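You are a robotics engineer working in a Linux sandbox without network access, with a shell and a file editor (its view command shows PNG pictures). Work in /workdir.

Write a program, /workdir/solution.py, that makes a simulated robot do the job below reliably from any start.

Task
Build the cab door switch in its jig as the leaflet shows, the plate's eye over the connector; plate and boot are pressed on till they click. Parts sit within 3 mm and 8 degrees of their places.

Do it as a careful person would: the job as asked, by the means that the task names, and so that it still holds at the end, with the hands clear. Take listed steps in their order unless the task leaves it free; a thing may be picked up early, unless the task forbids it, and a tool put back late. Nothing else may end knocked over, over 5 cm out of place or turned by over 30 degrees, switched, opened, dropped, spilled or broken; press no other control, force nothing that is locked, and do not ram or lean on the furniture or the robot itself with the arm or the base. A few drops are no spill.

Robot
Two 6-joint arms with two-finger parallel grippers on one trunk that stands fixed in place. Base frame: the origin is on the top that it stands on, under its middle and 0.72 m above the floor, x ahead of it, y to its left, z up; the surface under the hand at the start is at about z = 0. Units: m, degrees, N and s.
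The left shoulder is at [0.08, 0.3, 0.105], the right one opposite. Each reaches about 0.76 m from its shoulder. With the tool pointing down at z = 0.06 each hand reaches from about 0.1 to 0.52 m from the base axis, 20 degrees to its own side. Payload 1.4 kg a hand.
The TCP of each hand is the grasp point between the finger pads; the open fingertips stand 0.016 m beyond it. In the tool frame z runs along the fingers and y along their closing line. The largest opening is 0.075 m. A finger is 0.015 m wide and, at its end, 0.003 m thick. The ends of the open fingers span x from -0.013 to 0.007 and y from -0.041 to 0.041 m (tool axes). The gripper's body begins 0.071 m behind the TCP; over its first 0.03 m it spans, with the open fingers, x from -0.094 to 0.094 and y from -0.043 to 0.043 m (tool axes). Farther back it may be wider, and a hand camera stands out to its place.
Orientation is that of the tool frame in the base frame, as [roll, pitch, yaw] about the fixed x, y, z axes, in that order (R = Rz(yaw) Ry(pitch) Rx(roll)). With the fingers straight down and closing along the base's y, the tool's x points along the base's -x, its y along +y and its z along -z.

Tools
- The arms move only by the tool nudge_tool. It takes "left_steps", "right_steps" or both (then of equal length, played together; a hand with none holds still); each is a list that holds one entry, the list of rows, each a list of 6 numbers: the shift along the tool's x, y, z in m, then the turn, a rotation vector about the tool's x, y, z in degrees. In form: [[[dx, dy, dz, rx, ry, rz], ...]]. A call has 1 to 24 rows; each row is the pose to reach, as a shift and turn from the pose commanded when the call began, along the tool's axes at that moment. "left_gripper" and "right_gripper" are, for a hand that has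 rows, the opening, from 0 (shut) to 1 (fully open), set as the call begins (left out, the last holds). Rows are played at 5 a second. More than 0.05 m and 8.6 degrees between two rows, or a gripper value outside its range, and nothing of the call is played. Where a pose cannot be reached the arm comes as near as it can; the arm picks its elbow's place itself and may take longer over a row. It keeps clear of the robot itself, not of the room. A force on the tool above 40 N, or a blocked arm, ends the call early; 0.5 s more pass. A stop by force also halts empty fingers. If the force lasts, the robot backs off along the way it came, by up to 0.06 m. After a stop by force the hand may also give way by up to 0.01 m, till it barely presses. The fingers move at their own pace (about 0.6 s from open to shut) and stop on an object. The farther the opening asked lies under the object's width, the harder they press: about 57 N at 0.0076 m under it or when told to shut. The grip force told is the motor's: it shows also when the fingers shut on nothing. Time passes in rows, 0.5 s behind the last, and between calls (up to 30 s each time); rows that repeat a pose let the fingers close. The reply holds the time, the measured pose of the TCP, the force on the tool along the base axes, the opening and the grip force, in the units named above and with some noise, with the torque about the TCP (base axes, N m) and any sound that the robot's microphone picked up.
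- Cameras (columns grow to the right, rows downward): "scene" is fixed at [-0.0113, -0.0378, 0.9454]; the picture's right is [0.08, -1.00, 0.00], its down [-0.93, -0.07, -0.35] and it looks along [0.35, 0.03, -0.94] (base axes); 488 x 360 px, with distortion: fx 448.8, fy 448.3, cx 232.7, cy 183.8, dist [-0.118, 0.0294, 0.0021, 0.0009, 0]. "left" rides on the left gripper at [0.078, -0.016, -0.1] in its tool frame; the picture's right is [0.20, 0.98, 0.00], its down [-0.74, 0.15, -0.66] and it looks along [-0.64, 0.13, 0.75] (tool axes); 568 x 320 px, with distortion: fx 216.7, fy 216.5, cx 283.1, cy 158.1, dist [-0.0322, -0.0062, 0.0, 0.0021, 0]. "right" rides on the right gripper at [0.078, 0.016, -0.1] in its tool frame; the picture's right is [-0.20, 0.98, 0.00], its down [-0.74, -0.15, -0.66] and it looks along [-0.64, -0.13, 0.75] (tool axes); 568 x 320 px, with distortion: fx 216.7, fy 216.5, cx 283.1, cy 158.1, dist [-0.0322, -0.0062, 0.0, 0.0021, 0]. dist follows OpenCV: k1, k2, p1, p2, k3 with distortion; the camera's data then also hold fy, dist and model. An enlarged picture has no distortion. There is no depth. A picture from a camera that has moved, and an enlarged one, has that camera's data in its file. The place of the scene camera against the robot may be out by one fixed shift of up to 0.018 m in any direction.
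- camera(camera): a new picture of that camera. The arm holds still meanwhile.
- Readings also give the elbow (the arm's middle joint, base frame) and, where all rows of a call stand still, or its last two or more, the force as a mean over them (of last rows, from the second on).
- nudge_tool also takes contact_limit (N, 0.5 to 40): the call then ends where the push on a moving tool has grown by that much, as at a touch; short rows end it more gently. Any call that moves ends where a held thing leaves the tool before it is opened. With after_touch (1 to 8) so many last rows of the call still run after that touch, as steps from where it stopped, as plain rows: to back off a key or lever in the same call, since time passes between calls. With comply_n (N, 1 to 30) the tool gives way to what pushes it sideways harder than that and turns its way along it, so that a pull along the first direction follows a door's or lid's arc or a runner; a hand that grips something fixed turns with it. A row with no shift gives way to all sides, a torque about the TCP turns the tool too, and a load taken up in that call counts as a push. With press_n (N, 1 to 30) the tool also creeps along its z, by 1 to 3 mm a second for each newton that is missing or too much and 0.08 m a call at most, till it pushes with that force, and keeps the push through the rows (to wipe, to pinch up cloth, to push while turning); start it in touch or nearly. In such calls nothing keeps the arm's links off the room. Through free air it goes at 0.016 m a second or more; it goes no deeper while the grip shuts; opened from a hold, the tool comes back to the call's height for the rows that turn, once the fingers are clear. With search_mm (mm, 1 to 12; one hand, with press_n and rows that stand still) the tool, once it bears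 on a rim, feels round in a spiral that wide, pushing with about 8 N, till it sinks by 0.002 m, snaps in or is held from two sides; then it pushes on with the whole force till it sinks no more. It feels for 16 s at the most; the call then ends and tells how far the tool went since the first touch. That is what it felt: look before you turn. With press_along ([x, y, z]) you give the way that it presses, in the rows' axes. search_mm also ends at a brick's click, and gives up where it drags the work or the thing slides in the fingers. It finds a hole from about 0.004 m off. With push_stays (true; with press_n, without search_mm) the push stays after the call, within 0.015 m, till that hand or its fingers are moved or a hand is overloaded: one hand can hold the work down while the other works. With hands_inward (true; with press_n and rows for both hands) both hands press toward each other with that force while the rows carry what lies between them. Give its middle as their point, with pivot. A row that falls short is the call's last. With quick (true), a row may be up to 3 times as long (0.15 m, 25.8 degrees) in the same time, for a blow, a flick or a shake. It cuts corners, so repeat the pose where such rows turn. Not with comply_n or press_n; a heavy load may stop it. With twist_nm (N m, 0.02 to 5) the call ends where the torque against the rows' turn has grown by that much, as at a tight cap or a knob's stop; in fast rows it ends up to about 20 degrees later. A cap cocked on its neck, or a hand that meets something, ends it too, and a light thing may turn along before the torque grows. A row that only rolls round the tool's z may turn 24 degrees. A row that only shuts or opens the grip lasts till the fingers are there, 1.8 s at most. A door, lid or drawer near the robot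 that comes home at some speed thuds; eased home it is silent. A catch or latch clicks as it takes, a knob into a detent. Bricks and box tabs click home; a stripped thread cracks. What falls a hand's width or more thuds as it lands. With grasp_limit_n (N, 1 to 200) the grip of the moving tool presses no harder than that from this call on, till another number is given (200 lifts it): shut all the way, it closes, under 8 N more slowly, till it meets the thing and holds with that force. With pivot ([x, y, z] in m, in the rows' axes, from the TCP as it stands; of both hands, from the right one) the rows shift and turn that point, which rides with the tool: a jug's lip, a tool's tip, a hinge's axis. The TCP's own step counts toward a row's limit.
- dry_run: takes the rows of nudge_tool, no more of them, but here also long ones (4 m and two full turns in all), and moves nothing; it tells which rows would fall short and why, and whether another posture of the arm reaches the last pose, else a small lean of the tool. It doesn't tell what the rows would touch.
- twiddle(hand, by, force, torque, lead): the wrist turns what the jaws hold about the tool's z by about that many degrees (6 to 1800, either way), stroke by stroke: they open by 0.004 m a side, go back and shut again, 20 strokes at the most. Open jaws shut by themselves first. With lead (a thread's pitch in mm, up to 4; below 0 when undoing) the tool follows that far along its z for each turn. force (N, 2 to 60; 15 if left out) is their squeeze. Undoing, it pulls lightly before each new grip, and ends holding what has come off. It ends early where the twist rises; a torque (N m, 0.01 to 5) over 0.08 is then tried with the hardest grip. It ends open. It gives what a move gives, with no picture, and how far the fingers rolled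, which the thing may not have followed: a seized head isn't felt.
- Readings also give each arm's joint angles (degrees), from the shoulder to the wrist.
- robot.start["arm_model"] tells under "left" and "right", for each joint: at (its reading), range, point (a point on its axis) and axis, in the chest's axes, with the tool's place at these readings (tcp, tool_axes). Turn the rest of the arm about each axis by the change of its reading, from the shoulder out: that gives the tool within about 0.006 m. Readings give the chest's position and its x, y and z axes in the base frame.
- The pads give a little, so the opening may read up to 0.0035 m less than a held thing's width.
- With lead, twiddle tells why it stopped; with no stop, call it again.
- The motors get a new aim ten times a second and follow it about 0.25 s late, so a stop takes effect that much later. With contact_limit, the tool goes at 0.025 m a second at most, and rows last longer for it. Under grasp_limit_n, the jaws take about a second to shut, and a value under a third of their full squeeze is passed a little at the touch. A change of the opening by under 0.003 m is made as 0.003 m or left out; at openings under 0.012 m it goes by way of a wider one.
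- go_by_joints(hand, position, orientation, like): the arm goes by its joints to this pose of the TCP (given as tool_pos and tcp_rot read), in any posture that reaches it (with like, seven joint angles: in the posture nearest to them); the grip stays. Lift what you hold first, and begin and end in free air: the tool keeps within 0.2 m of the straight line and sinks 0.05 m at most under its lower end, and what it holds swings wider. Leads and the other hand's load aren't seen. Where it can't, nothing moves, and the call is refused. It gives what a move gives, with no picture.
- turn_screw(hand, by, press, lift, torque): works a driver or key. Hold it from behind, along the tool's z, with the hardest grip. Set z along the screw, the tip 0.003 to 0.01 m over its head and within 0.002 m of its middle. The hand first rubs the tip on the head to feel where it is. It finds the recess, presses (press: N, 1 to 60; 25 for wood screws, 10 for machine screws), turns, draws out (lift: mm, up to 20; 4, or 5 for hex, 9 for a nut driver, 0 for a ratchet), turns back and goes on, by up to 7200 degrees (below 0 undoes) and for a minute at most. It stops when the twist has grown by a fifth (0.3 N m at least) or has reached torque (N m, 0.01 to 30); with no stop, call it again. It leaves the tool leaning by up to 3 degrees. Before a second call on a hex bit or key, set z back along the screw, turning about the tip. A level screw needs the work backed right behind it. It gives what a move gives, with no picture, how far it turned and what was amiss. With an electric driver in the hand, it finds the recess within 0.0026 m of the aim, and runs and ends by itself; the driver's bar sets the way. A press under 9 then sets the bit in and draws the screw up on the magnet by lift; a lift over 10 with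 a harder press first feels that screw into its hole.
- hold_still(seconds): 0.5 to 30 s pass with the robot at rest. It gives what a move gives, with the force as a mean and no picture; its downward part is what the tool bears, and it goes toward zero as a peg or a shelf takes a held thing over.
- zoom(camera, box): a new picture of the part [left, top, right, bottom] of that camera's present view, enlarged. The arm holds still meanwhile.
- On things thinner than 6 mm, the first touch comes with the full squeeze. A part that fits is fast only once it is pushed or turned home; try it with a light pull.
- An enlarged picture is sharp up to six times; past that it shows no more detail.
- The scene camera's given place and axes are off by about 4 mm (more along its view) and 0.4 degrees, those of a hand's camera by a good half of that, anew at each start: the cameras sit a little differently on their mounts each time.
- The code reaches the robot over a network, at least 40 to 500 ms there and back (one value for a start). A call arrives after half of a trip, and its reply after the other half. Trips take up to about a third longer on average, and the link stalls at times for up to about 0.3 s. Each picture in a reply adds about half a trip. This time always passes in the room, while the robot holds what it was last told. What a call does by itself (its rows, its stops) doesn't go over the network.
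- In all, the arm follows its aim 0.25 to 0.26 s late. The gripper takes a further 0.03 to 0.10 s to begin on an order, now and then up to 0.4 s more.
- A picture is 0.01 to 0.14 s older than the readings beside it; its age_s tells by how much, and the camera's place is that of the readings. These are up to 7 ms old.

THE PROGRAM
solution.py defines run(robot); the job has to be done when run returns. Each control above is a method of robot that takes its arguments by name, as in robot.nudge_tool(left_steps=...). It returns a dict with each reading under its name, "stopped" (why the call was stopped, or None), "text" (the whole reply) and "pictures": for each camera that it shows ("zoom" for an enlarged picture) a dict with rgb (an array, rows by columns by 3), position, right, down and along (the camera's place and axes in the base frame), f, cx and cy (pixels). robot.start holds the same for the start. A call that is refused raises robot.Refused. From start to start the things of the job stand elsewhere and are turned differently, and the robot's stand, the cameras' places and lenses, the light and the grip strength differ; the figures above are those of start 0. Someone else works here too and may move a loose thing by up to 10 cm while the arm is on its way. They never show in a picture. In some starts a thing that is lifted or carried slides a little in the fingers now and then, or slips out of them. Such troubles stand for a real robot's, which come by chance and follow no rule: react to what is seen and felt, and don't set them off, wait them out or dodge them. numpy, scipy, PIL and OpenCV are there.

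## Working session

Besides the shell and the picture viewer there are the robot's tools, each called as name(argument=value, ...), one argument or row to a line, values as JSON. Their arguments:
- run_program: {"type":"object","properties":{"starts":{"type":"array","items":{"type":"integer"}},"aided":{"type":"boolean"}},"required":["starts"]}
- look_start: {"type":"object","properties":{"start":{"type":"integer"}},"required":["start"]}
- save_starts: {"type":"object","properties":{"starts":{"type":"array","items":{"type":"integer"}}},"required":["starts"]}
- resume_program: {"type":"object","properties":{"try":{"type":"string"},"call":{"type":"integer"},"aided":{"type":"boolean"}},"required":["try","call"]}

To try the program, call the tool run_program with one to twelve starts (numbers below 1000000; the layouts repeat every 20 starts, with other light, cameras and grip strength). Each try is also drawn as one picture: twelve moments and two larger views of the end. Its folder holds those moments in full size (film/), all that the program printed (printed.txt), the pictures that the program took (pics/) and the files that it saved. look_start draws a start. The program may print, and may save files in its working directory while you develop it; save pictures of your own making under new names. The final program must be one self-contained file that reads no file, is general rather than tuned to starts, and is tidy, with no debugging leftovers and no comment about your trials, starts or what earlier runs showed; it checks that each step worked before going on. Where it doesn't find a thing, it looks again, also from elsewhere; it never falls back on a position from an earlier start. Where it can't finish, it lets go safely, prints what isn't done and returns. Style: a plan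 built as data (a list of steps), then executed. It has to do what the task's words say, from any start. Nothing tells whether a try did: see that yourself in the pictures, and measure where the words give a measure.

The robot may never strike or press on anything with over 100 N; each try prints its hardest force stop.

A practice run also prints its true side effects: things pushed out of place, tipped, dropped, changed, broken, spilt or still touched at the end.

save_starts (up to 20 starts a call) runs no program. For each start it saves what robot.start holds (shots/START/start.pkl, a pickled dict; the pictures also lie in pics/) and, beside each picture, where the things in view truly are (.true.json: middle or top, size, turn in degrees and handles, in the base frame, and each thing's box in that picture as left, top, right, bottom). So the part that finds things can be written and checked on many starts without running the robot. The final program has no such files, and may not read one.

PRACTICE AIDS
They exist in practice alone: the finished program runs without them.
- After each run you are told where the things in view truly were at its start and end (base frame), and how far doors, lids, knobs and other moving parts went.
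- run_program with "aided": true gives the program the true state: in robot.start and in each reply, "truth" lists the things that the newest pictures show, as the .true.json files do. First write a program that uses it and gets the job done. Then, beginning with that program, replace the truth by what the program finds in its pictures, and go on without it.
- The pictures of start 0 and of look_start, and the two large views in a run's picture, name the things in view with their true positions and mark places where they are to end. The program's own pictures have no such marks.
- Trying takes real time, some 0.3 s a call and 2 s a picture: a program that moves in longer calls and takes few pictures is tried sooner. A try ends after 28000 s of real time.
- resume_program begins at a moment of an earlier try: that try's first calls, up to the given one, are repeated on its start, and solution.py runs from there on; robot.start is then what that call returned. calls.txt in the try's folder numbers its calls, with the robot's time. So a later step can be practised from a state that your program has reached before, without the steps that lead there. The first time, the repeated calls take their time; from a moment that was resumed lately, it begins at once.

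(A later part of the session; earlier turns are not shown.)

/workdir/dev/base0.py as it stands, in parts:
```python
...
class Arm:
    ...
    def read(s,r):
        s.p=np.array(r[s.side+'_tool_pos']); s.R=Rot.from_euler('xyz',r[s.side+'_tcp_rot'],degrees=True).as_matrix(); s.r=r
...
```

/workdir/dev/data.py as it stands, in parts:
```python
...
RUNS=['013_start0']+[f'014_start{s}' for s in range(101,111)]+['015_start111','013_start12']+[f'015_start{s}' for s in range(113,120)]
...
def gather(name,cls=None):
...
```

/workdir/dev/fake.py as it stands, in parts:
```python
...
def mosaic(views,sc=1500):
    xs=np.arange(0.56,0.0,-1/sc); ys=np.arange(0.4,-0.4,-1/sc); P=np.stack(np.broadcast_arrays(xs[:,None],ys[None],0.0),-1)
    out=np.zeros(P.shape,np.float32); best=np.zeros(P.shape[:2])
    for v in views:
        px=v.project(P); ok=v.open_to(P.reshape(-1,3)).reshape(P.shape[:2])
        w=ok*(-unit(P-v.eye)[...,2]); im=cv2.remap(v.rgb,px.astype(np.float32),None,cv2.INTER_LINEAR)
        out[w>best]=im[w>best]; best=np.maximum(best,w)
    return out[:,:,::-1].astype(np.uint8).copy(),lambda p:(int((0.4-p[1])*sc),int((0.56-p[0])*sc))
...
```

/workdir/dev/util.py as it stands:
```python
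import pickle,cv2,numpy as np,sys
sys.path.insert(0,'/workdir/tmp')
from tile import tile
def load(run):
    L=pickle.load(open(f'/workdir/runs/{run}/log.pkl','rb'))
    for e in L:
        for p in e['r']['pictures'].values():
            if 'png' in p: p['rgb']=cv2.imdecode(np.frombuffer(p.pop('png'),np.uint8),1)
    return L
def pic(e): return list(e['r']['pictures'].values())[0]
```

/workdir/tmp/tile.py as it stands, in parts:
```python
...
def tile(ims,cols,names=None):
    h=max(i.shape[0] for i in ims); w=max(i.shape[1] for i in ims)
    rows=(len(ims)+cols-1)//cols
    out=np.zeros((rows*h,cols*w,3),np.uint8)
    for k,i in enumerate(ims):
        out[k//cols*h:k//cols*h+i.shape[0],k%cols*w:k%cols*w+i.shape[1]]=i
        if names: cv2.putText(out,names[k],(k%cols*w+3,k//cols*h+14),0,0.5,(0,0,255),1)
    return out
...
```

```bash
cd /workdir && cat src/h_job.py; cat dev/mk.sh dev/rec.py dev/aid.py dev/t4.py dev/data.py
```

```text
# ---------------------------------------------------------------- picking up and putting in

def strain(arm, joints):
    """Grows as joints near their ends and as the arm stretches out."""
    room = np.minimum(joints - arm.limits[0], arm.limits[1] - joints) / ([10, 10, 10, 4, 10, 10] * np.array(DEG))
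    return np.square(np.maximum(1 - room, 0)).sum() + 3 * max(1 - joints[2] / (50 * DEG), 0) ** 2


def with_yaw(T, like):
    """T turned about its own z axis so that it faces as nearly as may be as the other pose does."""
    return pose(T[:3, 3], turn_onto(like[:3, 2], T[:3, 2]) @ like[:3, :3])


@dataclass
class Grasp:
    arm: Arm
    hold: np.ndarray      # the tool in the part's frame
    cost: float


class Job(Bench):

    def __init__(self, robot):
        super().__init__(robot)
        self.loose, self.built = {}, {}
        self.held = None

    def seat(self, part, height=None):
        base = self.jig @ (self.built[HOUSING] if part is not HOUSING else POCKET)
        return shifted(base, (part.seat if height is None else height) * Z)

    def things(self, but=None):
        standing = [(part.shape, T) for part, T in self.loose.items() if part is not but]
        return [(JIG, self.jig)] + standing + [(part.shape, self.jig @ T) for part, T in self.built.items() if part is not but]

    def blockers(self, but=None):
        return [(shape, T, 0.5 * MM) for shape, T in self.things(but)] + [arm.blocker() for arm in self.arms]

    def crowding(self, tool, opening, but=None):
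        """Grows as the hand comes near the things on the bench or the robot's own post."""
        points = apply(tool, hand_points(opening))
        gaps = [shape.gap_to(apply(inv(T), points)).min() / 0.006 for shape, T in self.things(but)]
        gaps.append((np.hypot(points[:, 0], points[:, 1]) - np.where(points[:, 2] < 0.06, 0.06, 0.04)).min() / 0.015)
        gaps.append(points[:, 2].min() / 0.002)
        return 4 * np.square(np.maximum(1 - np.array(gaps), 0)).sum()

    def placing(self, arm, part, hold):
        """The cost of the best way to hold the part in its seat, and the part's pose there."""
        seat, options = self.seat(part, part.mouth), []
        for spin in (np.arange(0, 360, 30) if part.round else [0]):
            T = seat @ pose(R=turn(spin * DEG * Z))
            joints = arm.joints_for(T @ hold)
            if joints is not None:
                options.append((2 * strain(arm, joints) + 0.1 * joints[5] ** 2, T))
        return min(options, key=lambda option: option[0], default=(np.inf, seat))

    def choose_grasp(self, part, arms):
        place, grasps = self.loose[part], []
        for arm, pitch in itertools.product(arms, np.array([0, -12, 12, 25]) * DEG):
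            at_seat = None
            for heading in np.array(part.headings or range(0, 360, 15)) * DEG:
                R = hand_axes(heading, pitch)
                hold = pose((part.tips + 0.005) * Z - 0.011 * R[:, 2], R)
                joints = arm.joints_for(place @ hold)
                if joints is None:
                    continue
                if at_seat is None or not part.round:
                    at_seat = self.placing(arm, part, hold)[0]
                cost = at_seat + strain(arm, joints) + 0.05 * joints[5] ** 2 + (pitch / (15 * DEG)) ** 2
                grasps.append(Grasp(arm, hold, cost + self.crowding(place @ hold, part.width + 0.016, part)))
        return min(grasps, key=lambda grasp: grasp.cost, default=Grasp(arms[0], np.eye(4), np.inf))

    def inspect(self, arm, part, reach):
        """Looks closely at a loose part and puts its place right."""
        guess = self.loose[part]
        view = arm.look_at(apply(guess, part.shape.corners), reach + 0.004)
        view.blockers = self.blockers(part)
        view = part.seen_in(view, guess)
        turns = [0] if part.round else np.array([-8, 0, 8]) * DEG
        starts = scan(part.shape, view, [moved(guess, np.r_[0, 0, 0, a * Z]) for a in turns], reach)
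        tilt, lift = (8, 4) if part is PLATE else (0.7, 1.2)
        spread = np.array([5, 5, lift, tilt, tilt, 8]) * STEP
        fit = max((fit_shape(part.shape, [view], T, spread, (3, 2, 1.2, 0.7, 0.5)) for _, T in starts), key=lambda f: f.score)
        print('  inspect',part.name,round(fit.score,2),(difference(fit.pose,guess)/STEP).round(1))
        self.loose[part] = with_yaw(fit.pose, guess) if part.round else fit.pose
        return fit.score

    def pick(self, part):
        grasp = self.choose_grasp(part, self.arms)
        print('grasp',part.name,grasp.arm.side,round(grasp.cost,2))
        if not np.isfinite(grasp.cost):
            raise Trouble("no grasp")
        arm, hold = grasp.arm, grasp.hold
        self.park(self.other(arm))
        opening = part.width + 0.018
        self.travel(arm, shifted(self.loose[part] @ hold, 0.035 * Z), opening=opening)
        self.inspect(arm, part, 0.018)
        for attempt in range(3):
            goal = self.loose[part] @ hold
            if attempt == 0:
                arm.land(arm.nearest(shifted(goal, 0.022 * Z), arm.joints))
            *by, joints = arm.line(goal, arm.joints, 0.006)
            arm.land(joints, np.array([0, 1, 1, 1, 0, 0]) if attempt == 0 else np.ones(6))
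            self.inspect(arm, part, 0.005)
            miss = difference(inv(self.loose[part] @ hold) @ arm.tool, np.eye(4)) / STEP
            print('  at grasp',miss.round(1))
            if np.all(np.abs(miss[:3]) < [1.8, 2.5, 1.8]):
                break
        held = inv(arm.tool) @ self.loose.pop(part)
        arm.grip(0, grasp_limit_n=part.squeeze)
        print('  opening',arm.opening,arm.reply[arm.side+'_grasp_force'])
        side = held[:3, 1] * np.sign(held[1, 1]) if abs(held[1, 1]) > 0.7 else held[:3, 0] * np.sign(held[1, 0])
        side = unit(Y - held[1, 2] * held[:3, 2]) if part.round else side
        held = pose(held[:3, 3] * [1, 0, 1], turn_onto(side, Y) @ held[:3, :3])
        self.held = held
        return arm

    def watch(self, arm):
        """Brings the free hand's camera to look at the jig from the side."""
        target, options = self.jig[:3, 3] + 0.05 * Z, []
        for azimuth in np.arange(70, 135, 10) * DEG:
            R = hand_axes(np.pi + arm.sign * azimuth, 40 * DEG)
            eye = target + 0.3 * np.array([np.cos(azimuth), arm.sign * np.sin(azimuth), 0.42])
            tool = pose(eye - R @ arm.mount[:3, 3], R)
            joints = arm.nearest(tool)
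            miss = np.abs(difference(arm.tool_at(joints), tool) / STEP).max()
            options.append((miss + strain(arm, joints) + (azimuth / DEG - 105) ** 2 / 2000 + max(eye[0] - 0.27, 0) * 100, tool))
        tool = min(options, key=lambda option: option[0])[1]
        if np.abs(difference(tool, arm.tool) / STEP).max() > 20:
            self.travel(arm, tool, opening=0.075)

    def jig_view(self, arm, points, carried=None):
        """A picture of the jig and the points, with the arm's pose put right by the jig in it."""
        view = arm.look_at(np.vstack([points, apply(self.jig, np.array(rectangle((-36, 40), (-30, 30))) @ [[MM, 0, 0], [0, MM, 0]] + 0.015 * Z)]), 0.01)
        view.blockers = self.blockers()[1:] + ([(*carried, 2 * MM)] if carried else [])
        spread = np.array([3, 3, 3, 1, 1, 1]) * STEP
        fit = Fit(self.jig)
        for reach in (0.004, 0.015):
            for start in [self.jig] + [T for _, T in scan(JIG, view, [self.jig], reach)]:
                fit = max(fit, fit_shape(JIG, [view], start, spread, (3, 2, 1.2, 0.7, 0.5), self.jig), key=lambda f: f.score)
            if fit.score > 0.55:
                break
        print('    jig',arm.side,round(fit.score,2),fit.seen,(difference(fit.pose,self.jig)/STEP).round(1))
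        if fit.score < 0.35:
            return None
        correction = self.jig @ inv(fit.pose)
        arm.fix, view.camera = correction @ arm.fix, correction @ view.camera
        return view

    def locate(self, arm, part, guess, spread, carried=False):
        """A part's pose at the jig, from both hands' cameras. guess gives the pose expected."""
        views = []
        for viewer in (arm, self.other(arm)):
            views.append(self.jig_view(viewer, apply(guess(), part.shape.corners), (part.shape, guess())))
        views = [view for view in views if view]
        for view in views:
            view.blockers = self.blockers(part)
        views = [part.seen_in(view, guess()) for view in views]
        spread = np.array(spread) * STEP
        rng = np.random.default_rng(0)
        starts = [moved(guess(), rng.normal(0, 0.7 * spread) * (k > 0)) for k in range(6)]
        fit = max((fit_shape(part.shape, views, T, spread, (3, 2, 1.2, 0.7, 0.5), guess()) for T in starts), key=lambda f: f.score)
        print('  locate',part.name,round(fit.score,2),fit.seen,(difference(fit.pose,guess())/STEP).round(1))
        return fit

    def lowered(self, arm, joints, height):
        """The joints with the shoulder alone turned till the held part is at a height."""
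        joints = joints.copy()
        for _ in range(3):
            here, there = ((arm.tool_at(joints + step * np.eye(6)[1]) @ self.held)[2, 3] for step in (0, 0.01))
            joints[1] += 0.01 * (height - here) / (there - here)
        return joints

    def miss(self, arm, part, entry):
        """How far the held part would miss the entry if the shoulder lowered it now."""
        joints = self.lowered(arm, arm.joints, entry[2, 3])
        there = arm.tool_at(joints) @ self.held
        return difference(with_yaw(entry, there) if part.round else entry, there), joints

    def align(self, arm, part, entry):
        """Brings the held part to hang where the shoulder alone will lower it into its entry."""
        for attempt in range(8):
            goal = with_yaw(entry, arm.tool @ self.held) if part.round else entry
            if attempt == 0 or attempt > 0 and not good:
                arm.settle(self.lowered(arm, arm.nearest(goal @ inv(self.held), arm.joints), entry[2, 3] + 0.009))
            miss = self.miss(arm, part, entry)[0] / STEP
            good = np.linalg.norm(miss[:2]) < 0.55 + 0.05 * attempt and np.abs(miss[3:]).max() < 1
            print('  settled',miss.round(1),'gap',round(((arm.tool @ self.held)[2, 3] - entry[2, 3])*1000,1))
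            if good:
                self.measure(arm, part)
                miss = self.miss(arm, part, entry)[0] / STEP
                print('  seen',miss.round(1))
                good = np.linalg.norm(miss[:2]) < 0.65 + 0.05 * attempt and np.abs(miss[3:]).max() < 1.5
                if good:
                    return

    def measure(self, arm, part):
        fit = self.locate(arm, part, lambda: arm.tool @ self.held, [1.5, 1.5, 1.5, 3, 3, 3])
        self.held = inv(arm.tool) @ (with_yaw(fit.pose, arm.tool @ self.held) if part.round else fit.pose)

    def height(self, arm):
        return (arm.tool @ self.held)[2, 3]

    def put_in(self, arm, part):
        entry = shifted(self.placing(arm, part, inv(self.held))[1], -0.001 * Z)
        self.travel(arm, shifted(entry, 0.012 * Z) @ inv(self.held))
        self.watch(self.other(arm))
        self.measure(arm, part)
        for attempt in range(3):
            self.align(arm, part, entry)
            above = arm.joints
            inside = self.lowered(arm, above, entry[2, 3] - 0.005)
            drag = DRAG * np.eye(6)[1]
            arm.play([arm.aim + drag + share * (inside - above) for share in np.linspace(0.15, 1, 8)])
            print('  dipped',(difference(arm.tool @ self.held,entry)/STEP).round(1),arm.force)
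            if self.height(arm) < entry[2, 3] - 0.0025:
                break
            arm.play([above - drag] * 2)
        goal = shifted(with_yaw(entry, arm.tool @ self.held) if part.round else entry, (part.release - part.mouth + 0.001) * Z)
        path = arm.line(goal @ inv(self.held), arm.joints, 0.002)
        said = arm.play([joints + DRAG * APPROACH * [0, 1, 1, 1, 0, 0] for joints in path])
        print('  lowered',(difference(arm.tool @ self.held,goal)/STEP).round(1),arm.force,'click' in said)
        return said

    def press(self, arm, point, forces):
        joints = arm.joints
        for low, high in zip(forces, forces[1:]):
            said = arm.play([arm.pushing(joints, point, force) for force in np.linspace(low, high, 4)[1:]])
            print('  press',high,arm.force,((arm.tool[:3,3]-arm.tool_at(joints)[:3,3])/MM).round(1),arm.reply['stopped'],'click' in said)
            if "click" in said or arm.reply["stopped"]:
                break
        arm.play(list(np.linspace(arm.aim, arm.joints, 5)[1:]))
        return "click" in said

    def let_go(self, arm, part):
        arm.grip(part.width + 0.016, grasp_limit_n=200)
        path = arm.line(shifted(arm.tool, 0.04 * Z), arm.joints, 0.008)
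        arm.play([joints - DRAG * APPROACH * [0, 1, 1, 1, 0, 0] for joints in path])
        self.held = None
#!/bin/bash
# mk.sh [extra files]: dev build with recorder
cd /workdir; cat src/[a-y]_*.py "$@" dev/rec.py > solution.py; python3 -m py_compile solution.py && wc -l solution.py


import pickle as _pickle, traceback as _tb, time as _time
class _Rec:
    def __init__(s,robot):
        s._r=robot; s.Refused=robot.Refused; s.log=[]; s.old=[]
        if 'RESUME' in globals():
            s.old=_pickle.load(open('/workdir/runs/%s/log.pkl'%RESUME[0],'rb'))[:RESUME[1]+1]
            s.start=s._old()
        else:
            s.start=robot.start; s._add('start',{},robot.start)
    def _old(s):
        e=s.old[len(s.log)]; s.log.append(e); r=dict(e['r'])
        r['pictures']={c:{**p,'rgb':cv2.imdecode(np.frombuffer(p['png'],np.uint8),1)} for c,p in r['pictures'].items()}
        if len(s.log)==len(s.old): print('--- live from',len(s.log),r['clock'],s._r.start['clock'])
        return r
    def _add(s,name,kw,r):
        o={k:v for k,v in r.items() if k!='pictures'}
        o['pictures']={c:{**{k:v for k,v in p.items() if k!='rgb'},'png':cv2.imencode('.png',np.ascontiguousarray(p['rgb']))[1].tobytes()} for c,p in r.get('pictures',{}).items()}
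        s.log.append(dict(tag=name,kw=kw,r=o))
    def __getattr__(s,name):
        def call(**kw):
            if len(s.log)<len(s.old): return s._old()
            r=getattr(s._r,name)(**kw); s._add(name,kw,r); return r
        return call
_inner_run=run
def run(robot):
    r=_Rec(robot); t=_time.process_time()
    try: _inner_run(r)
    except Exception: print(_tb.format_exc()[-1500:])
    finally:
        import os
        _pickle.dump(r.log,open('log.pkl','wb')); print('calls',len(r.log),'pics',sum(len(e['r']['pictures']) for e in r.log),'cpu',round(_time.process_time()-t),os.path.exists('/workdir/runs/011_start12/log.pkl'))

def from_truth(job,robot):
    D={}
    for e in robot.log if hasattr(robot,'log') and isinstance(robot.log,list) else robot.L[:robot.i+1]:
        for t in e['r'].get('truth',[]): D[t['name']]=t
    for part,n,c in ((HOUSING,'brown switch housing',(8,0,18)),(SPRING,'coil spring',(0,0,12.5)),(PLUNGER,'white plunger',(0,0,15.5)),(PLATE,'steel switch plate',(18.2,0,-1.15)),(BOOT,'black rubber boot',(0,0,11))):
        t=D[n]; R=turn(t['yaw']*DEG*Z)@turn(t['tilt']*DEG*Y)
        job.loose[part]=pose(np.array(t['centre'])-R@(np.array(c)*MM),R)

def run(robot):
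    np.set_printoptions(suppress=True)
    job=Job(robot); job.survey(); from_truth(job,robot)
    print('jig',job.jig[:3,3].round(4),bearing(job.jig[:3,0])/DEG,[(a.offsets/DEG).round(1) for a in job.arms])
    for part in PARTS:
        arm=job.pick(part); said=job.put_in(arm,part)
        if part in (HOUSING,PLATE,BOOT):
            job.press(arm,(arm.tool@job.held)[:3,3],[0,5] if part is HOUSING else [0,6,12,18,24,30])
        job.let_go(arm,part)
        fit=job.locate(arm,part,lambda:job.seat(part),[1,1,3,2,2,2])
        job.built[part]=inv(job.jig)@(fit.pose if part is HOUSING else job.seat(part))
        job.other(arm).look_at(apply(job.seat(part),part.shape.corners),0.002)
    robot.zoom(camera='scene',box=[150,100,330,233])
exec(open('/workdir/dev/fake.py').read())
RUNS=['013_start0']+[f'014_start{s}' for s in range(101,111)]+['015_start111','013_start12']+[f'015_start{s}' for s in range(113,120)]
class Feed:
    def __init__(s,L): s.L=L; s.start=L[0]['r']; s.i=0
    def zoom(s,**kw): return s.L[s.i]['r']
def gather(name,cls=None):
    "bench with fingers found; lists of (arm,joints,view) for sweeps and jig looks"
    L=load(name); f=Feed(L); b=(cls or Bench)(f); sweeps=[]; looks=[]; n=0
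    for i,e in enumerate(L):
        f.i=i
        if e['tag']!='zoom': 
            for a in b.arms: a.take(e['r'])
            continue
        n+=1
        if n>(21 if name!='015_start115' else 23): break
        arm=b.arms[e['kw']['camera']=='left']; box=e['kw']['box']
        if not arm.knows_fingers: arm.knows_fingers=arm.find_own_fingers(); continue
        (sweeps if len(sweeps)<12 else looks).append((arm,arm.joints,arm.picture(box)))
    return b,sweeps,looks,true_things(L[:i])
```

```bash
cd /workdir && cat dev/fake.py dev/hist.py dev/lib.py; cat tmp/tile.py; ls runs; ls runs/013_start12; cat runs/013_start12/printed.txt | head -120; ls shots/0 shots/0/pics
```

```text
# kinematics-only stand-in and replay of recorded tries
exec(open('/workdir/dev/lib.py').read())
class End(Exception): pass
class Replay:
    class Refused(Exception): pass
    def __init__(s,run,verbose=False):
        s.L=load(run); s.start=s.L[0]['r']; s.i=0; s.verbose=verbose
    def __getattr__(s,name):
        def call(**kw):
            s.i+=1
            if s.i>=len(s.L): raise End('end of log')
            e=s.L[s.i]
            if e['tag']!=name or (name=='zoom' and kw['camera']!=e['kw']['camera']): raise End(f'diverged at {s.i}: {name} vs {e["tag"]}')
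            return e['r']
        return call
NAMES={'housing':'brown switch housing','spring':'coil spring','plunger':'white plunger','plate':'steel switch plate','boot':'black rubber boot'}
def true_things(L):
    D={}
    for e in L:
        for t in e['r'].get('truth',[]): D.setdefault(t['name'],t)
    return D
def mosaic(views,sc=1500):
    xs=np.arange(0.56,0.0,-1/sc); ys=np.arange(0.4,-0.4,-1/sc); P=np.stack(np.broadcast_arrays(xs[:,None],ys[None],0.0),-1)
    out=np.zeros(P.shape,np.float32); best=np.zeros(P.shape[:2])
    for v in views:
        px=v.project(P); ok=v.open_to(P.reshape(-1,3)).reshape(P.shape[:2])
        w=ok*(-unit(P-v.eye)[...,2]); im=cv2.remap(v.rgb,px.astype(np.float32),None,cv2.INTER_LINEAR)
        out[w>best]=im[w>best]; best=np.maximum(best,w)
    return out[:,:,::-1].astype(np.uint8).copy(),lambda p:(int((0.4-p[1])*sc),int((0.56-p[0])*sc))
def refresh(b):
    for arm,q,v in b.views:
        T=arm.tool_at(q); v.camera=T@arm.mount; v.blockers=[(v.blockers[0][0],T,v.blockers[0][2])]
    return [v for _,_,v in b.views]
# overlays: record the best fit per (shape, views) while replaying
FITS=[]
_fit_shape=fit_shape
def fit_shape(shape,views,*a,**k):
    f=_fit_shape(shape,views,*a,**k)
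    for v in views:
        old=[e for e in FITS if e['rgb'] is v.rgb and e['shape'] is shape]
        if old and old[0]['fit'].score>=f.score: continue
        e=dict(rgb=v.rgb,shape=shape,fit=f,px=v.edges_of(shape,f.pose)[2],view=copy.copy(v))
        if old: old[0].update(e)
        else: FITS.append(e)
    return f
def overlays(r,ids,sc=1.0,cols=3,gamma=0.8,out='/workdir/tmp/a.png'):
    ims=[];names=[]
    for i in ids:
        if not r.L[i]['r']['pictures']: continue
        rgb=pic(r.L[i])['rgb']; im=cv2.resize((255*(rgb[:,:,::-1]/255.)**gamma).astype(np.uint8),None,fx=sc,fy=sc,interpolation=cv2.INTER_CUBIC); nm=str(i)
        for k,e in enumerate([e for e in FITS if np.shares_memory(e['rgb'],rgb)]):
            nm+=f" {e['fit'].score:.2f}"
            for p in e['px']: cv2.circle(im,tuple(int(round(c*16)) for c in (p+0.5)*sc-0.5),8,[(0,0,255),(255,0,255),(0,255,255),(0,255,0)][k%4],-1,cv2.LINE_AA,4)
        ims.append(im); names.append(nm)
    cv2.imwrite(out,tile(ims,cols,names))
def pics(r): return [i for i,e in enumerate(r.L) if i and e['r']['pictures']]
def replay(name,fn=None,quiet=True):
    import io,contextlib
    r=Replay(name); FITS.clear(); buf=io.StringIO()
    try:
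        with contextlib.redirect_stdout(buf if quiet else sys.stdout): (fn or run)(r)
    except End as e: print(e)
    r.out=buf.getvalue(); return r
MOVES=[]
_play=Arm.play
def play(self,aims,*a,**k):
    q0,a0=self.joints,self.aim; r=_play(self,aims,*a,**k)
    MOVES.append(dict(i=self.robot.i,side=self.side,q0=q0,a0=a0,aims=np.array(aims),q=self.joints,F=self.force,M=np.array(self.reply[self.side+'_moment']),arm=self,said=r)); return r
Arm.play=play
import sys,pickle,re,numpy as np
L=pickle.load(open(f'/workdir/runs/{sys.argv[1]}/log.pkl','rb'))
N={'brown switch housing':'H','coil spring':'S','white plunger':'P','steel switch plate':'T','black rubber boot':'B'}
last={}
lo=int(sys.argv[2]) if len(sys.argv)>2 else 0; hi=int(sys.argv[3]) if len(sys.argv)>3 else 9999
for i,e in enumerate(L):
    r=e['r']; out=[]
    for t in r.get('truth',[]):
        n=N.get(t['name'])
        if not n: continue
        v=np.r_[np.array(t['centre'])*1000,t['yaw'],t['tilt']]
        if n not in last or np.abs(v-last[n])[[0,1,2,4]].max()>1.5: out.append(f"{n} {v.round(1).tolist()}"); last[n]=v
    txt=[l for l in r.get('text','').split('\n') if re.search('sound|heard|click|thud|slip|left the|stopp|block|short|sank|felt',l,re.I)]
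    if (out or txt or r.get('stopped')) and lo<=i<=hi: print(i,r['clock'],e['tag'],e['kw'].get('camera',''),*out,*[t[:200] for t in txt],r.get('stopped') or '')
import glob,sys
sys.path.insert(0,'/workdir/dev')
from util import *
for f in sorted(glob.glob('/workdir/src/[a-y]_*.py')):
    exec(compile(open(f).read(),f,'exec'))
def campose(p):
    R=np.c_[p['right'],p['down'],p['along']]
    u,_,v=np.linalg.svd(R)
    return pose(p['position'],u@v)
def toolpose(r,side):
    return pose(r[side+'_tool_pos'],Rotation.from_euler('xyz',r[side+'_tcp_rot'],degrees=True).as_matrix())
def draw(view,items,sc=1,crop=None):
    im=cv2.resize(view.rgb[:,:,::-1],None,fx=sc,fy=sc,interpolation=cv2.INTER_CUBIC)
    for k,(shape,T) in enumerate(items):
        _,_,px,n=view.edges_of(shape,T)
        for p in px: cv2.circle(im,tuple(int(round(c*16)) for c in (p+0.5)*sc-0.5),10,[(0,0,255),(255,0,255),(0,255,255),(0,255,0),(255,255,0),(0,128,255)][k%6],-1,cv2.LINE_AA,4)
    return im
def straight(p):
    p=dict(p)
    if 'dist' in p:
        K=np.array([[p['f'],0,p['cx']],[0,p.get('fy',p['f']),p['cy']],[0,0,1]]); K2=K.copy(); K2[1,1]=p['f']
        p['rgb']=cv2.undistort(np.ascontiguousarray(p['rgb']),K,np.array(p['dist'],float),None,K2)
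    return p
def truth(s):
    import json
    D={}
    for f in glob.glob(f'/workdir/shots/{s}/pics/*.true.json'):
        j=json.load(open(f))
        if isinstance(j,dict): j=[v for v in j.values() if isinstance(v,list)][0] if any(isinstance(v,list) for v in j.values()) else []
        for t in j:
            if isinstance(t,dict): D.setdefault(t['name'],t)
    return D
np.set_printoptions(suppress=True,linewidth=200)
import sys,cv2,numpy as np
def tile(ims,cols,names=None):
    h=max(i.shape[0] for i in ims); w=max(i.shape[1] for i in ims)
    rows=(len(ims)+cols-1)//cols
    out=np.zeros((rows*h,cols*w,3),np.uint8)
    for k,i in enumerate(ims):
        out[k//cols*h:k//cols*h+i.shape[0],k%cols*w:k%cols*w+i.shape[1]]=i
        if names: cv2.putText(out,names[k],(k%cols*w+3,k//cols*h+14),0,0.5,(0,0,255),1)
    return out
if __name__=='__main__':
    o=sys.argv[1]; cols=int(sys.argv[2]); sc=float(sys.argv[3]); fs=sys.argv[4:]
    ims=[cv2.resize(cv2.imread(f),None,fx=sc,fy=sc,interpolation=cv2.INTER_AREA if sc<1 else cv2.INTER_CUBIC) for f in fs]
    cv2.imwrite(o,tile(ims,cols,[f.split('/')[-1][:-4] for f in fs]))
002_start1
003_start12
004_start12
005_start12
006_start12
007_start32
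007_start52
008_start19
009_start0
009_start7
010_start0
011_start12
012_start12
013_start0
013_start12
014_start101
014_start102
014_start103
014_start104
014_start105
014_start106
014_start107
014_start108
014_start109
014_start110
015_start111
015_start113
015_start114
015_start115
015_start116
015_start117
015_start118
015_start119
calls.txt
film
film.png
log.pkl
pics
printed.txt
solution.py
True True True True True jig [ 0.2158  0.0134 -0.    ] -90.75947159580934 [array([ 0. ,  0.2,  0.4,  1. ,  1.6, -0.3]), array([ 2. , -0.3, -0.2, -0.4,  2.6,  1.6])]
grasp housing right 0.39
  inspect housing 0.82 [-3.8 -2.9 -0.7 -0.6 -0.1 -0.9]
  inspect housing 0.88 [ 0.   0.4 -0.2 -0.1 -0.3 -0.1]
  at grasp [-0.6 -0.3 -0.9 -0.1  0.2 -0.3]
  opening 0.0271 29.0
    jig right 0.89 342 [-0.8  0.4  2.3  0.3 -0.2  0. ]
    jig left 0.8 366 [-0.7 -1.6 -3.5  0.7  0.8  0.3]
  locate housing 0.82 358 [-0.6 -0.3  0.  -0.  -0.  -0.2]
  settled [ 1.5  2.2 -0.   0.1 -0.1 -0.2] gap 5.7
  settled [ 0.1  1.  -0.   0.1 -0.   0.1] gap 7.6
  settled [-0.3  0.  -0.   0.1  0.3  0.1] gap 9.6
    jig right 0.88 337 [ 0.7 -0.4 -0.3  0.  -0.1 -0.1]
    jig left 0.82 367 [ 0.3 -0.4  0.8  0.   0.1 -0.1]
  locate housing 0.79 349 [-0.1 -0.1  0.  -0.   0.   0.2]
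  seen [ 0.5 -0.3 -0.   0.2  0.1 -0.2]
  dipped [-0.5 -1.6 -5.6 -1.2  0.1  0.1] [-0.2  0.   0.4]
  lowered [-0.2 -1.   1.9 -0.4 -0.1  0. ] [-0.9  0.4  4.8] False
  press 5 [-1.2 -0.7  3.6] [-0.8 -0.2 -0.3] None False
    jig right 0.9 359 [ 0.7 -0.9  0.1 -0.1 -0.1 -0. ]
    jig left 0.89 328 [ 0.2 -0.1  0.3  0.  -0.   0. ]
  locate housing 0.64 456 [-0.2 -0.5  1.9  0.3  0.2 -0.3]
grasp spring right 0.0
  inspect spring 0.59 [-4.3 -3.2 -0.6  0.2 -0.3  0.1]
  inspect spring 0.99 [ 0.2 -0.1 -0.2 -0.2 -0.3 -0.3]
  at grasp [ 0.   0.2 -0.2 -0.3  0.  -0. ]
  opening 0.013 13.3
    jig right 0.86 424 [-0.6  1.3  1.1  0.4  0.   0. ]
    jig left 0.76 355 [-1.8 -1.9 -3.1  0.7  0.9  0. ]
  locate spring 0.69 100 [ 0.2  0.8 -1.5 -0.6  1.   0. ]
  settled [ 0.6  1.2 -0.   0.5 -0.1 -0. ] gap 11.4
  settled [ 0.   1.1 -0.   0.   0.  -0. ] gap 7.7
  settled [-0.2 -0.2 -0.  -0.2  0.1  0. ] gap 6.9
    jig right 0.78 419 [ 1.  -0.8 -0.3  0.1 -0.1 -0.2]
    jig left 0.79 366 [ 0.8 -0.2  0.7  0.  -0.   0. ]
  locate spring 0.68 101 [-0.1 -0.1 -0.2 -0.8 -0.4 -0. ]
  seen [ 0.8 -0.9 -0.   0.7  0.3 -0. ]
  settled [ 1.1 -0.7 -0.  -0.   0.   0. ] gap 8.0
  settled [ 0.2  0.8 -0.  -0.2 -0.   0. ] gap 8.9
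  settled [ 0.5  1.3 -0.   0.1  0.1  0. ] gap 7.0
  settled [-0.4 -0.7 -0.  -0.2 -0.   0. ] gap 8.4
    jig right 0.8 423 [-0.1  0.1  0.2 -0.1  0.1 -0. ]
    jig left 0.83 363 [ 0.6 -0.3  0.6 -0.1 -0.  -0. ]
  locate spring 0.73 100 [-0.   0.1  0.2 -0.1  0.4  0. ]
  seen [-0.4 -0.6 -0.  -0.1 -0.4 -0. ]
  dipped [ 0.1  0.4 -2.9 -0.4  0.6  0.4] [0.  0.1 0.2]
  lowered [-0.2 -0.3 -1.7 -0.4  0.6  0. ] [0.3 1.7 0.9] False
    jig right 0.81 444 [-0.4 -0.4  0.1 -0.1  0.   0.1]
    jig left 0.9 368 [ 0.2 -0.4 -0.  -0.   0.   0.1]
  locate spring 0.0 0 [0. 0. 0. 0. 0. 0.]
grasp plunger left 0.0
  inspect plunger 0.0 [ 16.  -20.3   0.    0.   -0.   -0. ]
  inspect plunger 0.06 [ 7.9  3.4 -0.1 -0.  -0.  -0. ]
  at grasp [ 4.  -7.7 -1.  -0.1 -0.3 -0.1]
  inspect plunger 0.0 [-4.8 -4.3 -0.   0.   0.  -0. ]
  at grasp [-0.5  6.1 -1.2 -0.2  0.2  0. ]
  inspect plunger 0.0 [-2.1 -0.6  0.  -0.   0.  -0. ]
  at grasp [-1.3  2.1  1.9  0.3 -0.  -0.1]
  opening 0.0 40.0
    jig left 0.81 436 [-0.5 -1.   0.5 -0.   0.1  0. ]
    jig right 0.82 374 [ 2.7  0.7 -3.9  0.   0.7 -0.6]
  locate plunger 0.14 188 [ 1.4  0.3  0.6 -1.4  0.8  0. ]
  settled [-0.9  1.  -0.   0.2  0.3  0. ] gap 8.6
  settled [ 1.4 -1.  -0.  -0.4 -0.2  0. ] gap 8.1
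  settled [ 0.3 -0.5 -0.  -0.3 -0.3 -0. ] gap 9.3
    jig left 0.79 427 [0.3 0.5 0.2 0.1 0.2 0. ]
    jig right 0.87 397 [ 0.6  0.4  1.2  0.1 -0.  -0. ]
  locate plunger 0.15 188 [-0.2  0.3  0.2  0.   0.7 -0. ]
  seen [ 0.9 -0.4 -0.  -0.2 -0.8 -0. ]
  settled [-0.4 -0.  -0.   0.1  0.1  0. ] gap 7.4
    jig left 0.81 443 [-0.2  0.1  0.3  0.   0.1  0. ]
    jig right 0.86 391 [ 0.2  0.   0.4  0.  -0.  -0. ]
  locate plunger 0.16 186 [ 0.2  0.8 -0.4 -1.   0.4 -0. ]
  seen [-0.7 -0.6 -0.   1.2 -0.1 -0. ]
  settled [ 0.8 -0.2 -0.  -0.  -0.  -0. ] gap 8.5
  settled [-0.8  0.3 -0.   0.1  0.1  0. ] gap 8.7
  settled [-1.   0.7 -0.   0.  -0.  -0. ] gap 10.4
  settled [ 0.4 -0.3 -0.   0.   0.  -0. ] gap 7.8
    jig left 0.78 426 [ 0.9  0.3  0.2  0.1 -0.   0.1]
    jig right 0.86 395 [ 0.4  0.1  0.9  0.1 -0.1 -0. ]
  locate plunger 0.22 186 [ 0.4  0.3 -0.5 -0.5  0.8 -0. ]
  seen [ 0.8 -0.3 -0.   0.7 -0.8 -0. ]
  dipped [-1.7  0.1 -4.1 -0.1  1.  -0.1] [-0.2  1.3 -0.3]
  lowered [ 0.6 -0.2 -2.  -0.1  0.2 -0.1] [ 0.4 -0.1  0.8] False
    jig left 0.74 434 [-1.1  0.8  0.2  0.2  0.  -0.2]
    jig right 0.86 390 [ 0.1 -0.1  0.3  0.   0.  -0. ]
  locate plunger 0.28 184 [-0.5  0.6  0.9  0.6 -0.7 -0. ]
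grasp plate left 2.72
  inspect plate 0.76 [-6.1 -2.2 -2.6 10.5 -0.5 -3.8]
  inspect plate 0.9 [ 0.1  0.3  1.2  1.5  0.5 -0.7]
  at grasp [ 1.2 -0.6 -2.2  2.  -0.2 -0.2]
  inspect plate 0.87 [ 0.1  0.7 -0.2  0.5 -0.1 -0.2]
  at grasp [-0.1 -1.2 -3.6  0.9  0.3  0.3]
  inspect plate 0.9 [ 0.3  0.  -0.   0.1 -0.1 -0.1]
  at grasp [ 1.5  1.2 -3.1  0.4  0.7 -0. ]
  opening 0.0333 30.3
    jig left 0.94 211 [-0.9 -0.7  0.6 -0.1 -0.1 -0.1]
    jig right 0.84 376 [ 2.5  0.7 -4.   0.   0.7 -0.6]
  locate plate 0.76 455 [-0.1  1.1  2.   0.5  1.1  0.3]
  settled [-0.7  0.7 -0.   0.   0.4  0.3] gap 6.5
  settled [ 0.8  1.  -0.   0.3  0.1 -0.3] gap 6.5
  settled [ 1.4 -0.7 -0.  -0.3 -0.2  0.1] gap 8.9
  settled [ 0.8 -1.5 -0.  -0.1  0.   0.2] gap 7.6
  settled [-0.3 -0.  -0.  -0.2 -0.   0.1] gap 8.6
    jig left 0.86 224 [ 1.   0.2 -0.1  0.1  0.1  0.3]
    jig right 0.85 406 [ 0.9  0.4  1.4  0.1 -0.  -0. ]
  locate plate 0.74 466 [-0.1  0.1  0.1  0.3 -0.2  0.2]
  seen [ 0.8 -0.1 -0.  -0.4  0.2  0.2]
  dipped [-0.9  1.  -4.9  1.2  0.2 -0.2] [-0.7  0.   0.3]
  lowered [ 0.2 -0.9  2.2  0.1 -0.2 -0.1] [ 0.7 -0.7  5.1] False
  press 6 [1.2 0.  7. ] [-0.4 -0.2 -0.2] None False
  press 12 [ 0.  -1.5 12.6] [-0.7  0.  -0.9] None False
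  press 18 [ 0.7 -0.3 18.2] [-1.4 -0.8 -1.6] None False
  press 24 [ 0.3  0.9 22.1] [-1.9 -0.5 -3.3] None False
  press 30 [-0.9  1.6 19.7] [ -1.6  -0.6 -17.4] None False
    jig left 0.88 227 [-0.6  0.5  0.8  0.1 -0.  -0. ]
    jig right 0.81 357 [0.2 0.1 0.6 0.  0.1 0. ]
  locate plate 0.81 582 [ 0.3  0.1  0.7 -0.2 -0.6 -0.2]
grasp boot left 0.0
  inspect boot 0.8 [-5.5 -4.4  0.8 -0.3 -0.3 -0. ]
shots/0:
pics
start.pkl

shots/0/pics:
000_left.json
000_left.png
000_left.true.json
000_right.json
000_right.png
000_right.true.json
000_scene.json
000_scene.png
000_scene.true.json
```

View /workdir/start0/pics/000_scene.png

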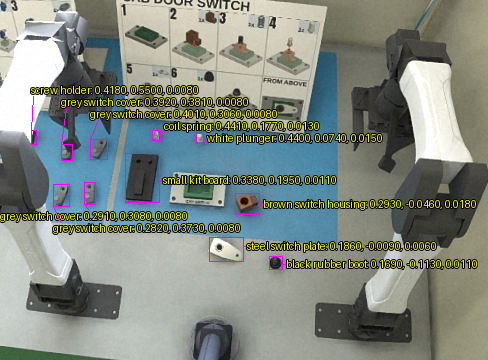

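```bash
cd /workdir && cat > tmp/v1.py <<'E'
exec(open('/workdir/dev/data.py').read())
b,sw,looks,D=gather(sys.argv[1])
cv2.imwrite('tmp/a.png',tile([v.rgb[:,:,::-1].copy() for _,_,v in sw],3,[str(i) for i in range(12)]))
for n,t in D.items(): print(n,t['centre'],t['yaw'],t['tilt'],t.get('size'))
E
python3 tmp/v1.py 014_start107; cat dev/util.py
```

```text
brown switch housing [0.351, -0.065, 0.018] 75.0 0 [0.044, 0.028, 0.036]
coil spring [0.295, 0.11, 0.013] -103.0 0 [0.014, 0.014, 0.025]
white plunger [0.17, -0.136, 0.015] 75.0 0 [0.016, 0.016, 0.031]
steel switch plate [0.122, 0.203, 0.015] -90.0 15 [0.069, 0.035, 0.016]
black rubber boot [0.084, -0.048, 0.011] -33.0 0 [0.026, 0.026, 0.022]
grey switch cover [0.301, 0.306, 0.008] -16.0 0 [0.05, 0.022, 0.015]
import pickle,cv2,numpy as np,sys
sys.path.insert(0,'/workdir/tmp')
from tile import tile
def load(run):
    L=pickle.load(open(f'/workdir/runs/{run}/log.pkl','rb'))
    for e in L:
        for p in e['r']['pictures'].values():
            if 'png' in p: p['rgb']=cv2.imdecode(np.frombuffer(p.pop('png'),np.uint8),1)
    return L
def pic(e): return list(e['r']['pictures'].values())[0]Traceback (most recent call last):
  File "/workdir/tmp/v1.py", line 4, in <module>
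    for n,t in D.items(): print(n,t['centre'],t['yaw'],t['tilt'],t.get('size'))
                                              ~^^^^^^^
KeyError: 'yaw'
```

View /workdir/tmp/a.png

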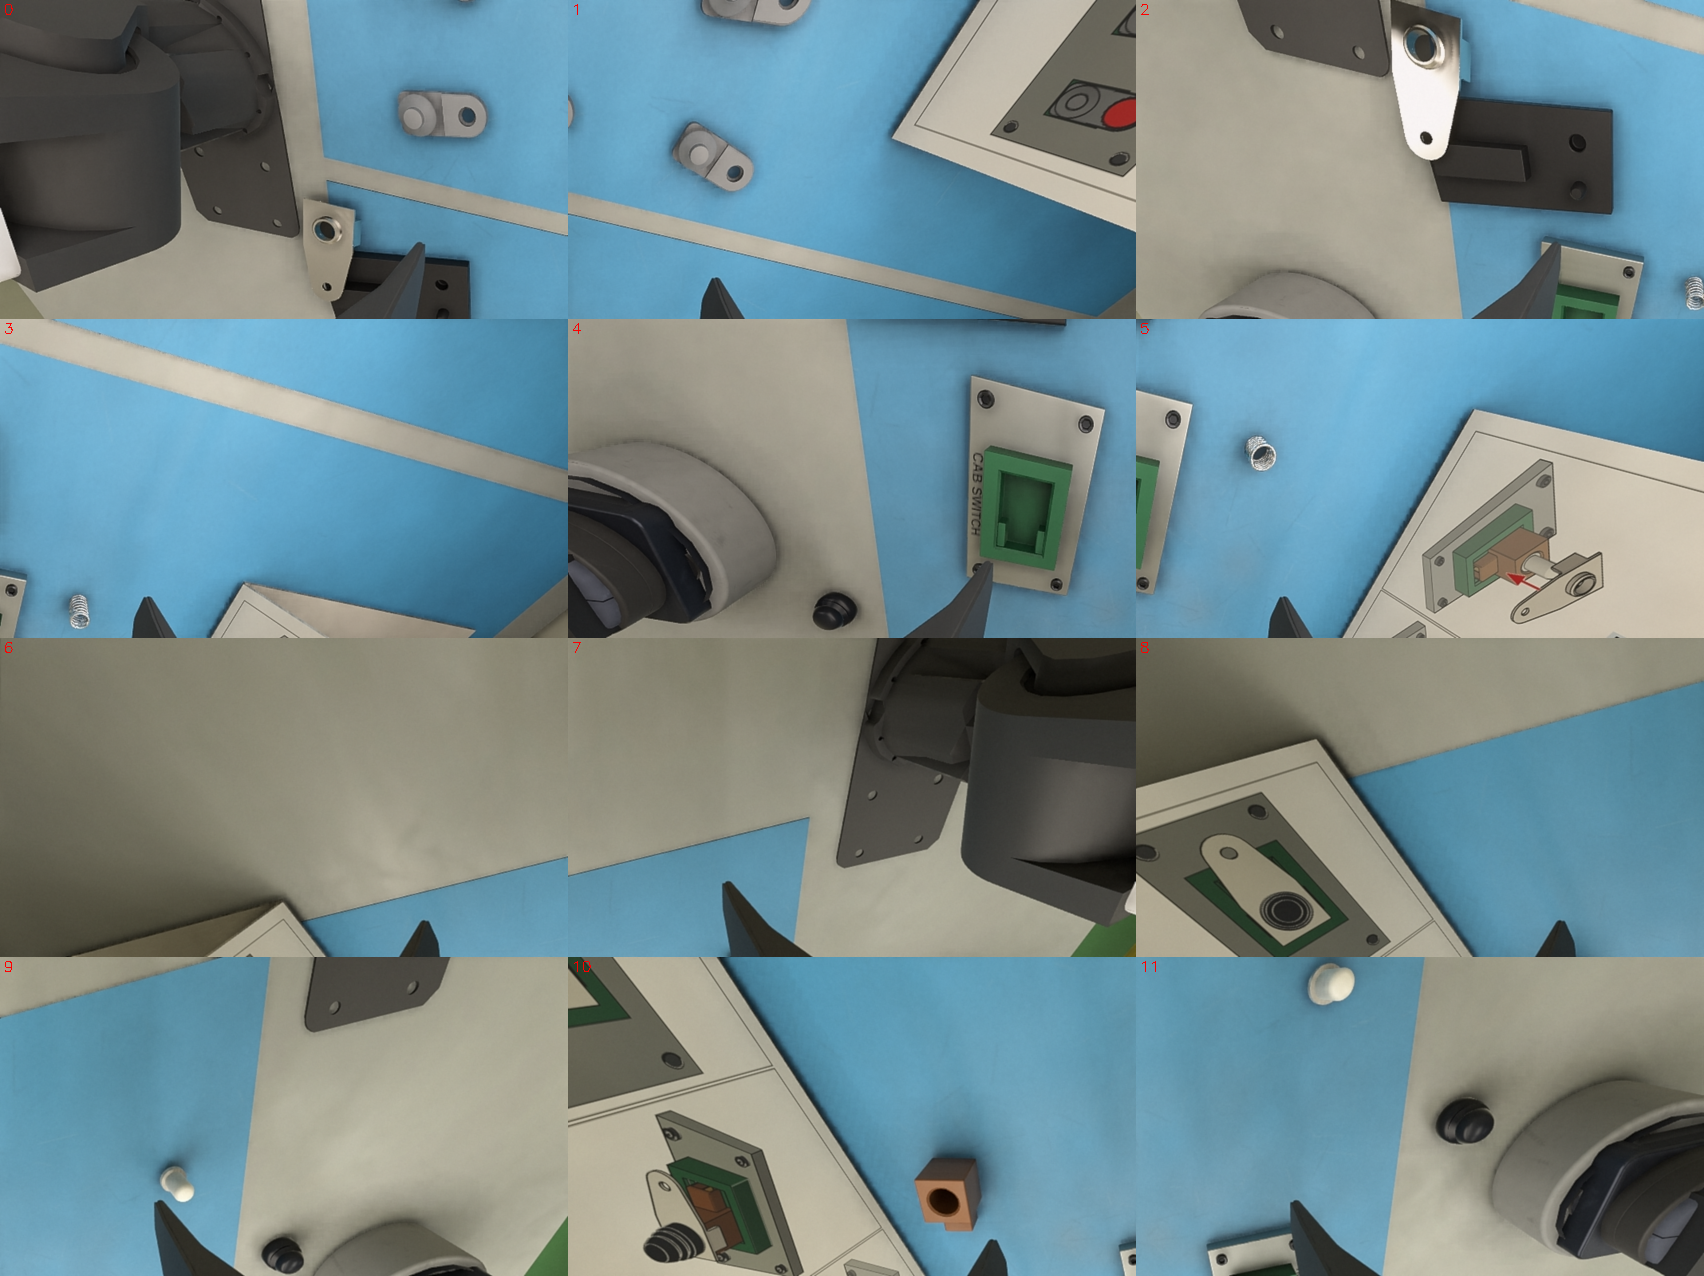

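```bash
cd /workdir && cat > tmp/v2.py <<'E'
exec(open('/workdir/dev/data.py').read())
ims=[];names=[]
for name in RUNS:
    b,sw,looks,D=gather(name)
    im,to=mosaic([v for _,_,v in sw],640)
    ims.append(im); names.append(name)
    print(name,[(n,t['centre'],t.get('yaw'),t.get('tilt'),t.get('size')) for n,t in D.items() if 'leaf' in n or 'kit' in n or 'card' in n or 'sheet' in n])
print(D.keys())
cv2.imwrite('tmp/a.png',tile(ims,4,names))
E
python3 tmp/v2.py
```

```text
013_start0 [('small kit board', [0.338, 0.195, 0.011], -90.0, 0, [0.06, 0.11, 0.022]), ('leaflet', [0.576, 0.042, 0.133], -92.0, 0, [0.42, 0.193, 0.265])]
014_start101 [('small kit board', [0.335, 0.228, 0.011], -75.0, 0, [0.06, 0.11, 0.022]), ('leaflet', [0.605, -0.019, 0.133], -94.0, 0, [0.42, 0.193, 0.265])]
014_start102 [('small kit board', [0.288, 0.145, 0.011], -90.0, 0, [0.06, 0.11, 0.022]), ('leaflet', [0.498, -0.072, 0.133], -96.0, 0, [0.42, 0.193, 0.265])]
014_start103 [('leaflet', [0.587, 0.4, 0.133], -90.0, 0, [0.42, 0.193, 0.265]), ('small kit board', [0.338, 0.045, 0.011], -90.0, 0, [0.06, 0.11, 0.022])]
014_start104 [('small kit board', [0.338, 0.095, 0.011], -90.0, 0, [0.06, 0.11, 0.022]), ('leaflet', [0.613, -0.031, 0.133], -94.0, 0, [0.42, 0.193, 0.265])]
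014_start105 [('leaflet', [0.537, 0.4, 0.133], -90.0, 0, [0.42, 0.193, 0.265]), ('small kit board', [0.288, 0.045, 0.011], -90.0, 0, [0.06, 0.11, 0.022])]
014_start106 [('small kit board', [0.338, 0.195, 0.011], -90.0, 0, [0.06, 0.11, 0.022]), ('leaflet', [0.607, 0.054, 0.133], -92.0, 0, [0.42, 0.193, 0.265])]
014_start107 [('small kit board', [0.168, 0.176, 0.011], -81.0, 0, [0.06, 0.11, 0.022]), ('leaflet', [0.502, -0.053, 0.133], -89.0, 0, [0.42, 0.193, 0.265])]
014_start108 [('leaflet', [0.537, 0.45, 0.133], -90.0, 0, [0.42, 0.193, 0.265]), ('small kit board', [0.288, 0.095, 0.011], -90.0, 0, [0.06, 0.11, 0.022])]
014_start109 [('leaflet', [0.488, 0.111, 0.133], -92.0, 0, [0.42, 0.193, 0.265]), ('small kit board', [0.238, 0.195, 0.011], -90.0, 0, [0.06, 0.11, 0.022])]
014_start110 [('small kit board', [0.338, 0.195, 0.011], -90.0, 0, [0.06, 0.11, 0.022]), ('leaflet', [0.614, 0.01, 0.133], -87.0, 0, [0.42, 0.193, 0.265])]
015_start111 [('small kit board', [0.288, 0.145, 0.011], -90.0, 0, [0.06, 0.11, 0.022]), ('leaflet', [0.537, 0.5, 0.133], -90.0, 0, [0.42, 0.193, 0.265])]
013_start12 [('leaflet', [0.487, 0.5, 0.133], -90.0, 0, [0.42, 0.193, 0.265]), ('small kit board', [0.238, 0.145, 0.011], -90.0, 0, [0.06, 0.11, 0.022])]
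015_start113 [('small kit board', [0.195, 0.179, 0.011], -96.0, 0, [0.06, 0.11, 0.022]), ('leaflet', [0.445, -0.048, 0.133], -82.0, 0, [0.42, 0.193, 0.265])]
015_start114 [('small kit board', [0.238, 0.145, 0.011], -90.0, 0, [0.06, 0.11, 0.022]), ('leaflet', [0.406, -0.102, 0.133], -90.0, 0, [0.42, 0.193, 0.265])]
015_start115 [('small kit board', [0.338, 0.145, 0.011], -90.0, 0, [0.06, 0.11, 0.022]), ('leaflet', [0.607, -0.088, 0.133], -88.0, 0, [0.42, 0.193, 0.265])]
015_start116 [('small kit board', [0.342, 0.122, 0.011], -96.0, 0, [0.06, 0.11, 0.022]), ('leaflet', [0.588, -0.022, 0.133], -96.0, 0, [0.42, 0.193, 0.265])]
015_start117 [('small kit board', [0.338, 0.195, 0.011], -90.0, 0, [0.06, 0.11, 0.022]), ('leaflet', [0.62, 0.058, 0.133], -89.0, 0, [0.42, 0.193, 0.265])]
015_start118 [('small kit board', [0.288, 0.195, 0.011], -90.0, 0, [0.06, 0.11, 0.022]), ('leaflet', [0.543, -0.021, 0.133], -92.0, 0, [0.42, 0.193, 0.265])]
015_start119 [('leaflet', [0.587, 0.45, 0.133], -90.0, 0, [0.42, 0.193, 0.265]), ('small kit board', [0.401, 0.083, 0.011], -84.0, 0, [0.06, 0.11, 0.022])]
dict_keys(['brown switch housing', 'coil spring', 'white plunger', 'steel switch plate', 'black rubber boot', 'boot tip', 'grey switch cover', 'red thumb screw', 'screw holder', 'leaflet', 'small kit board'])
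```

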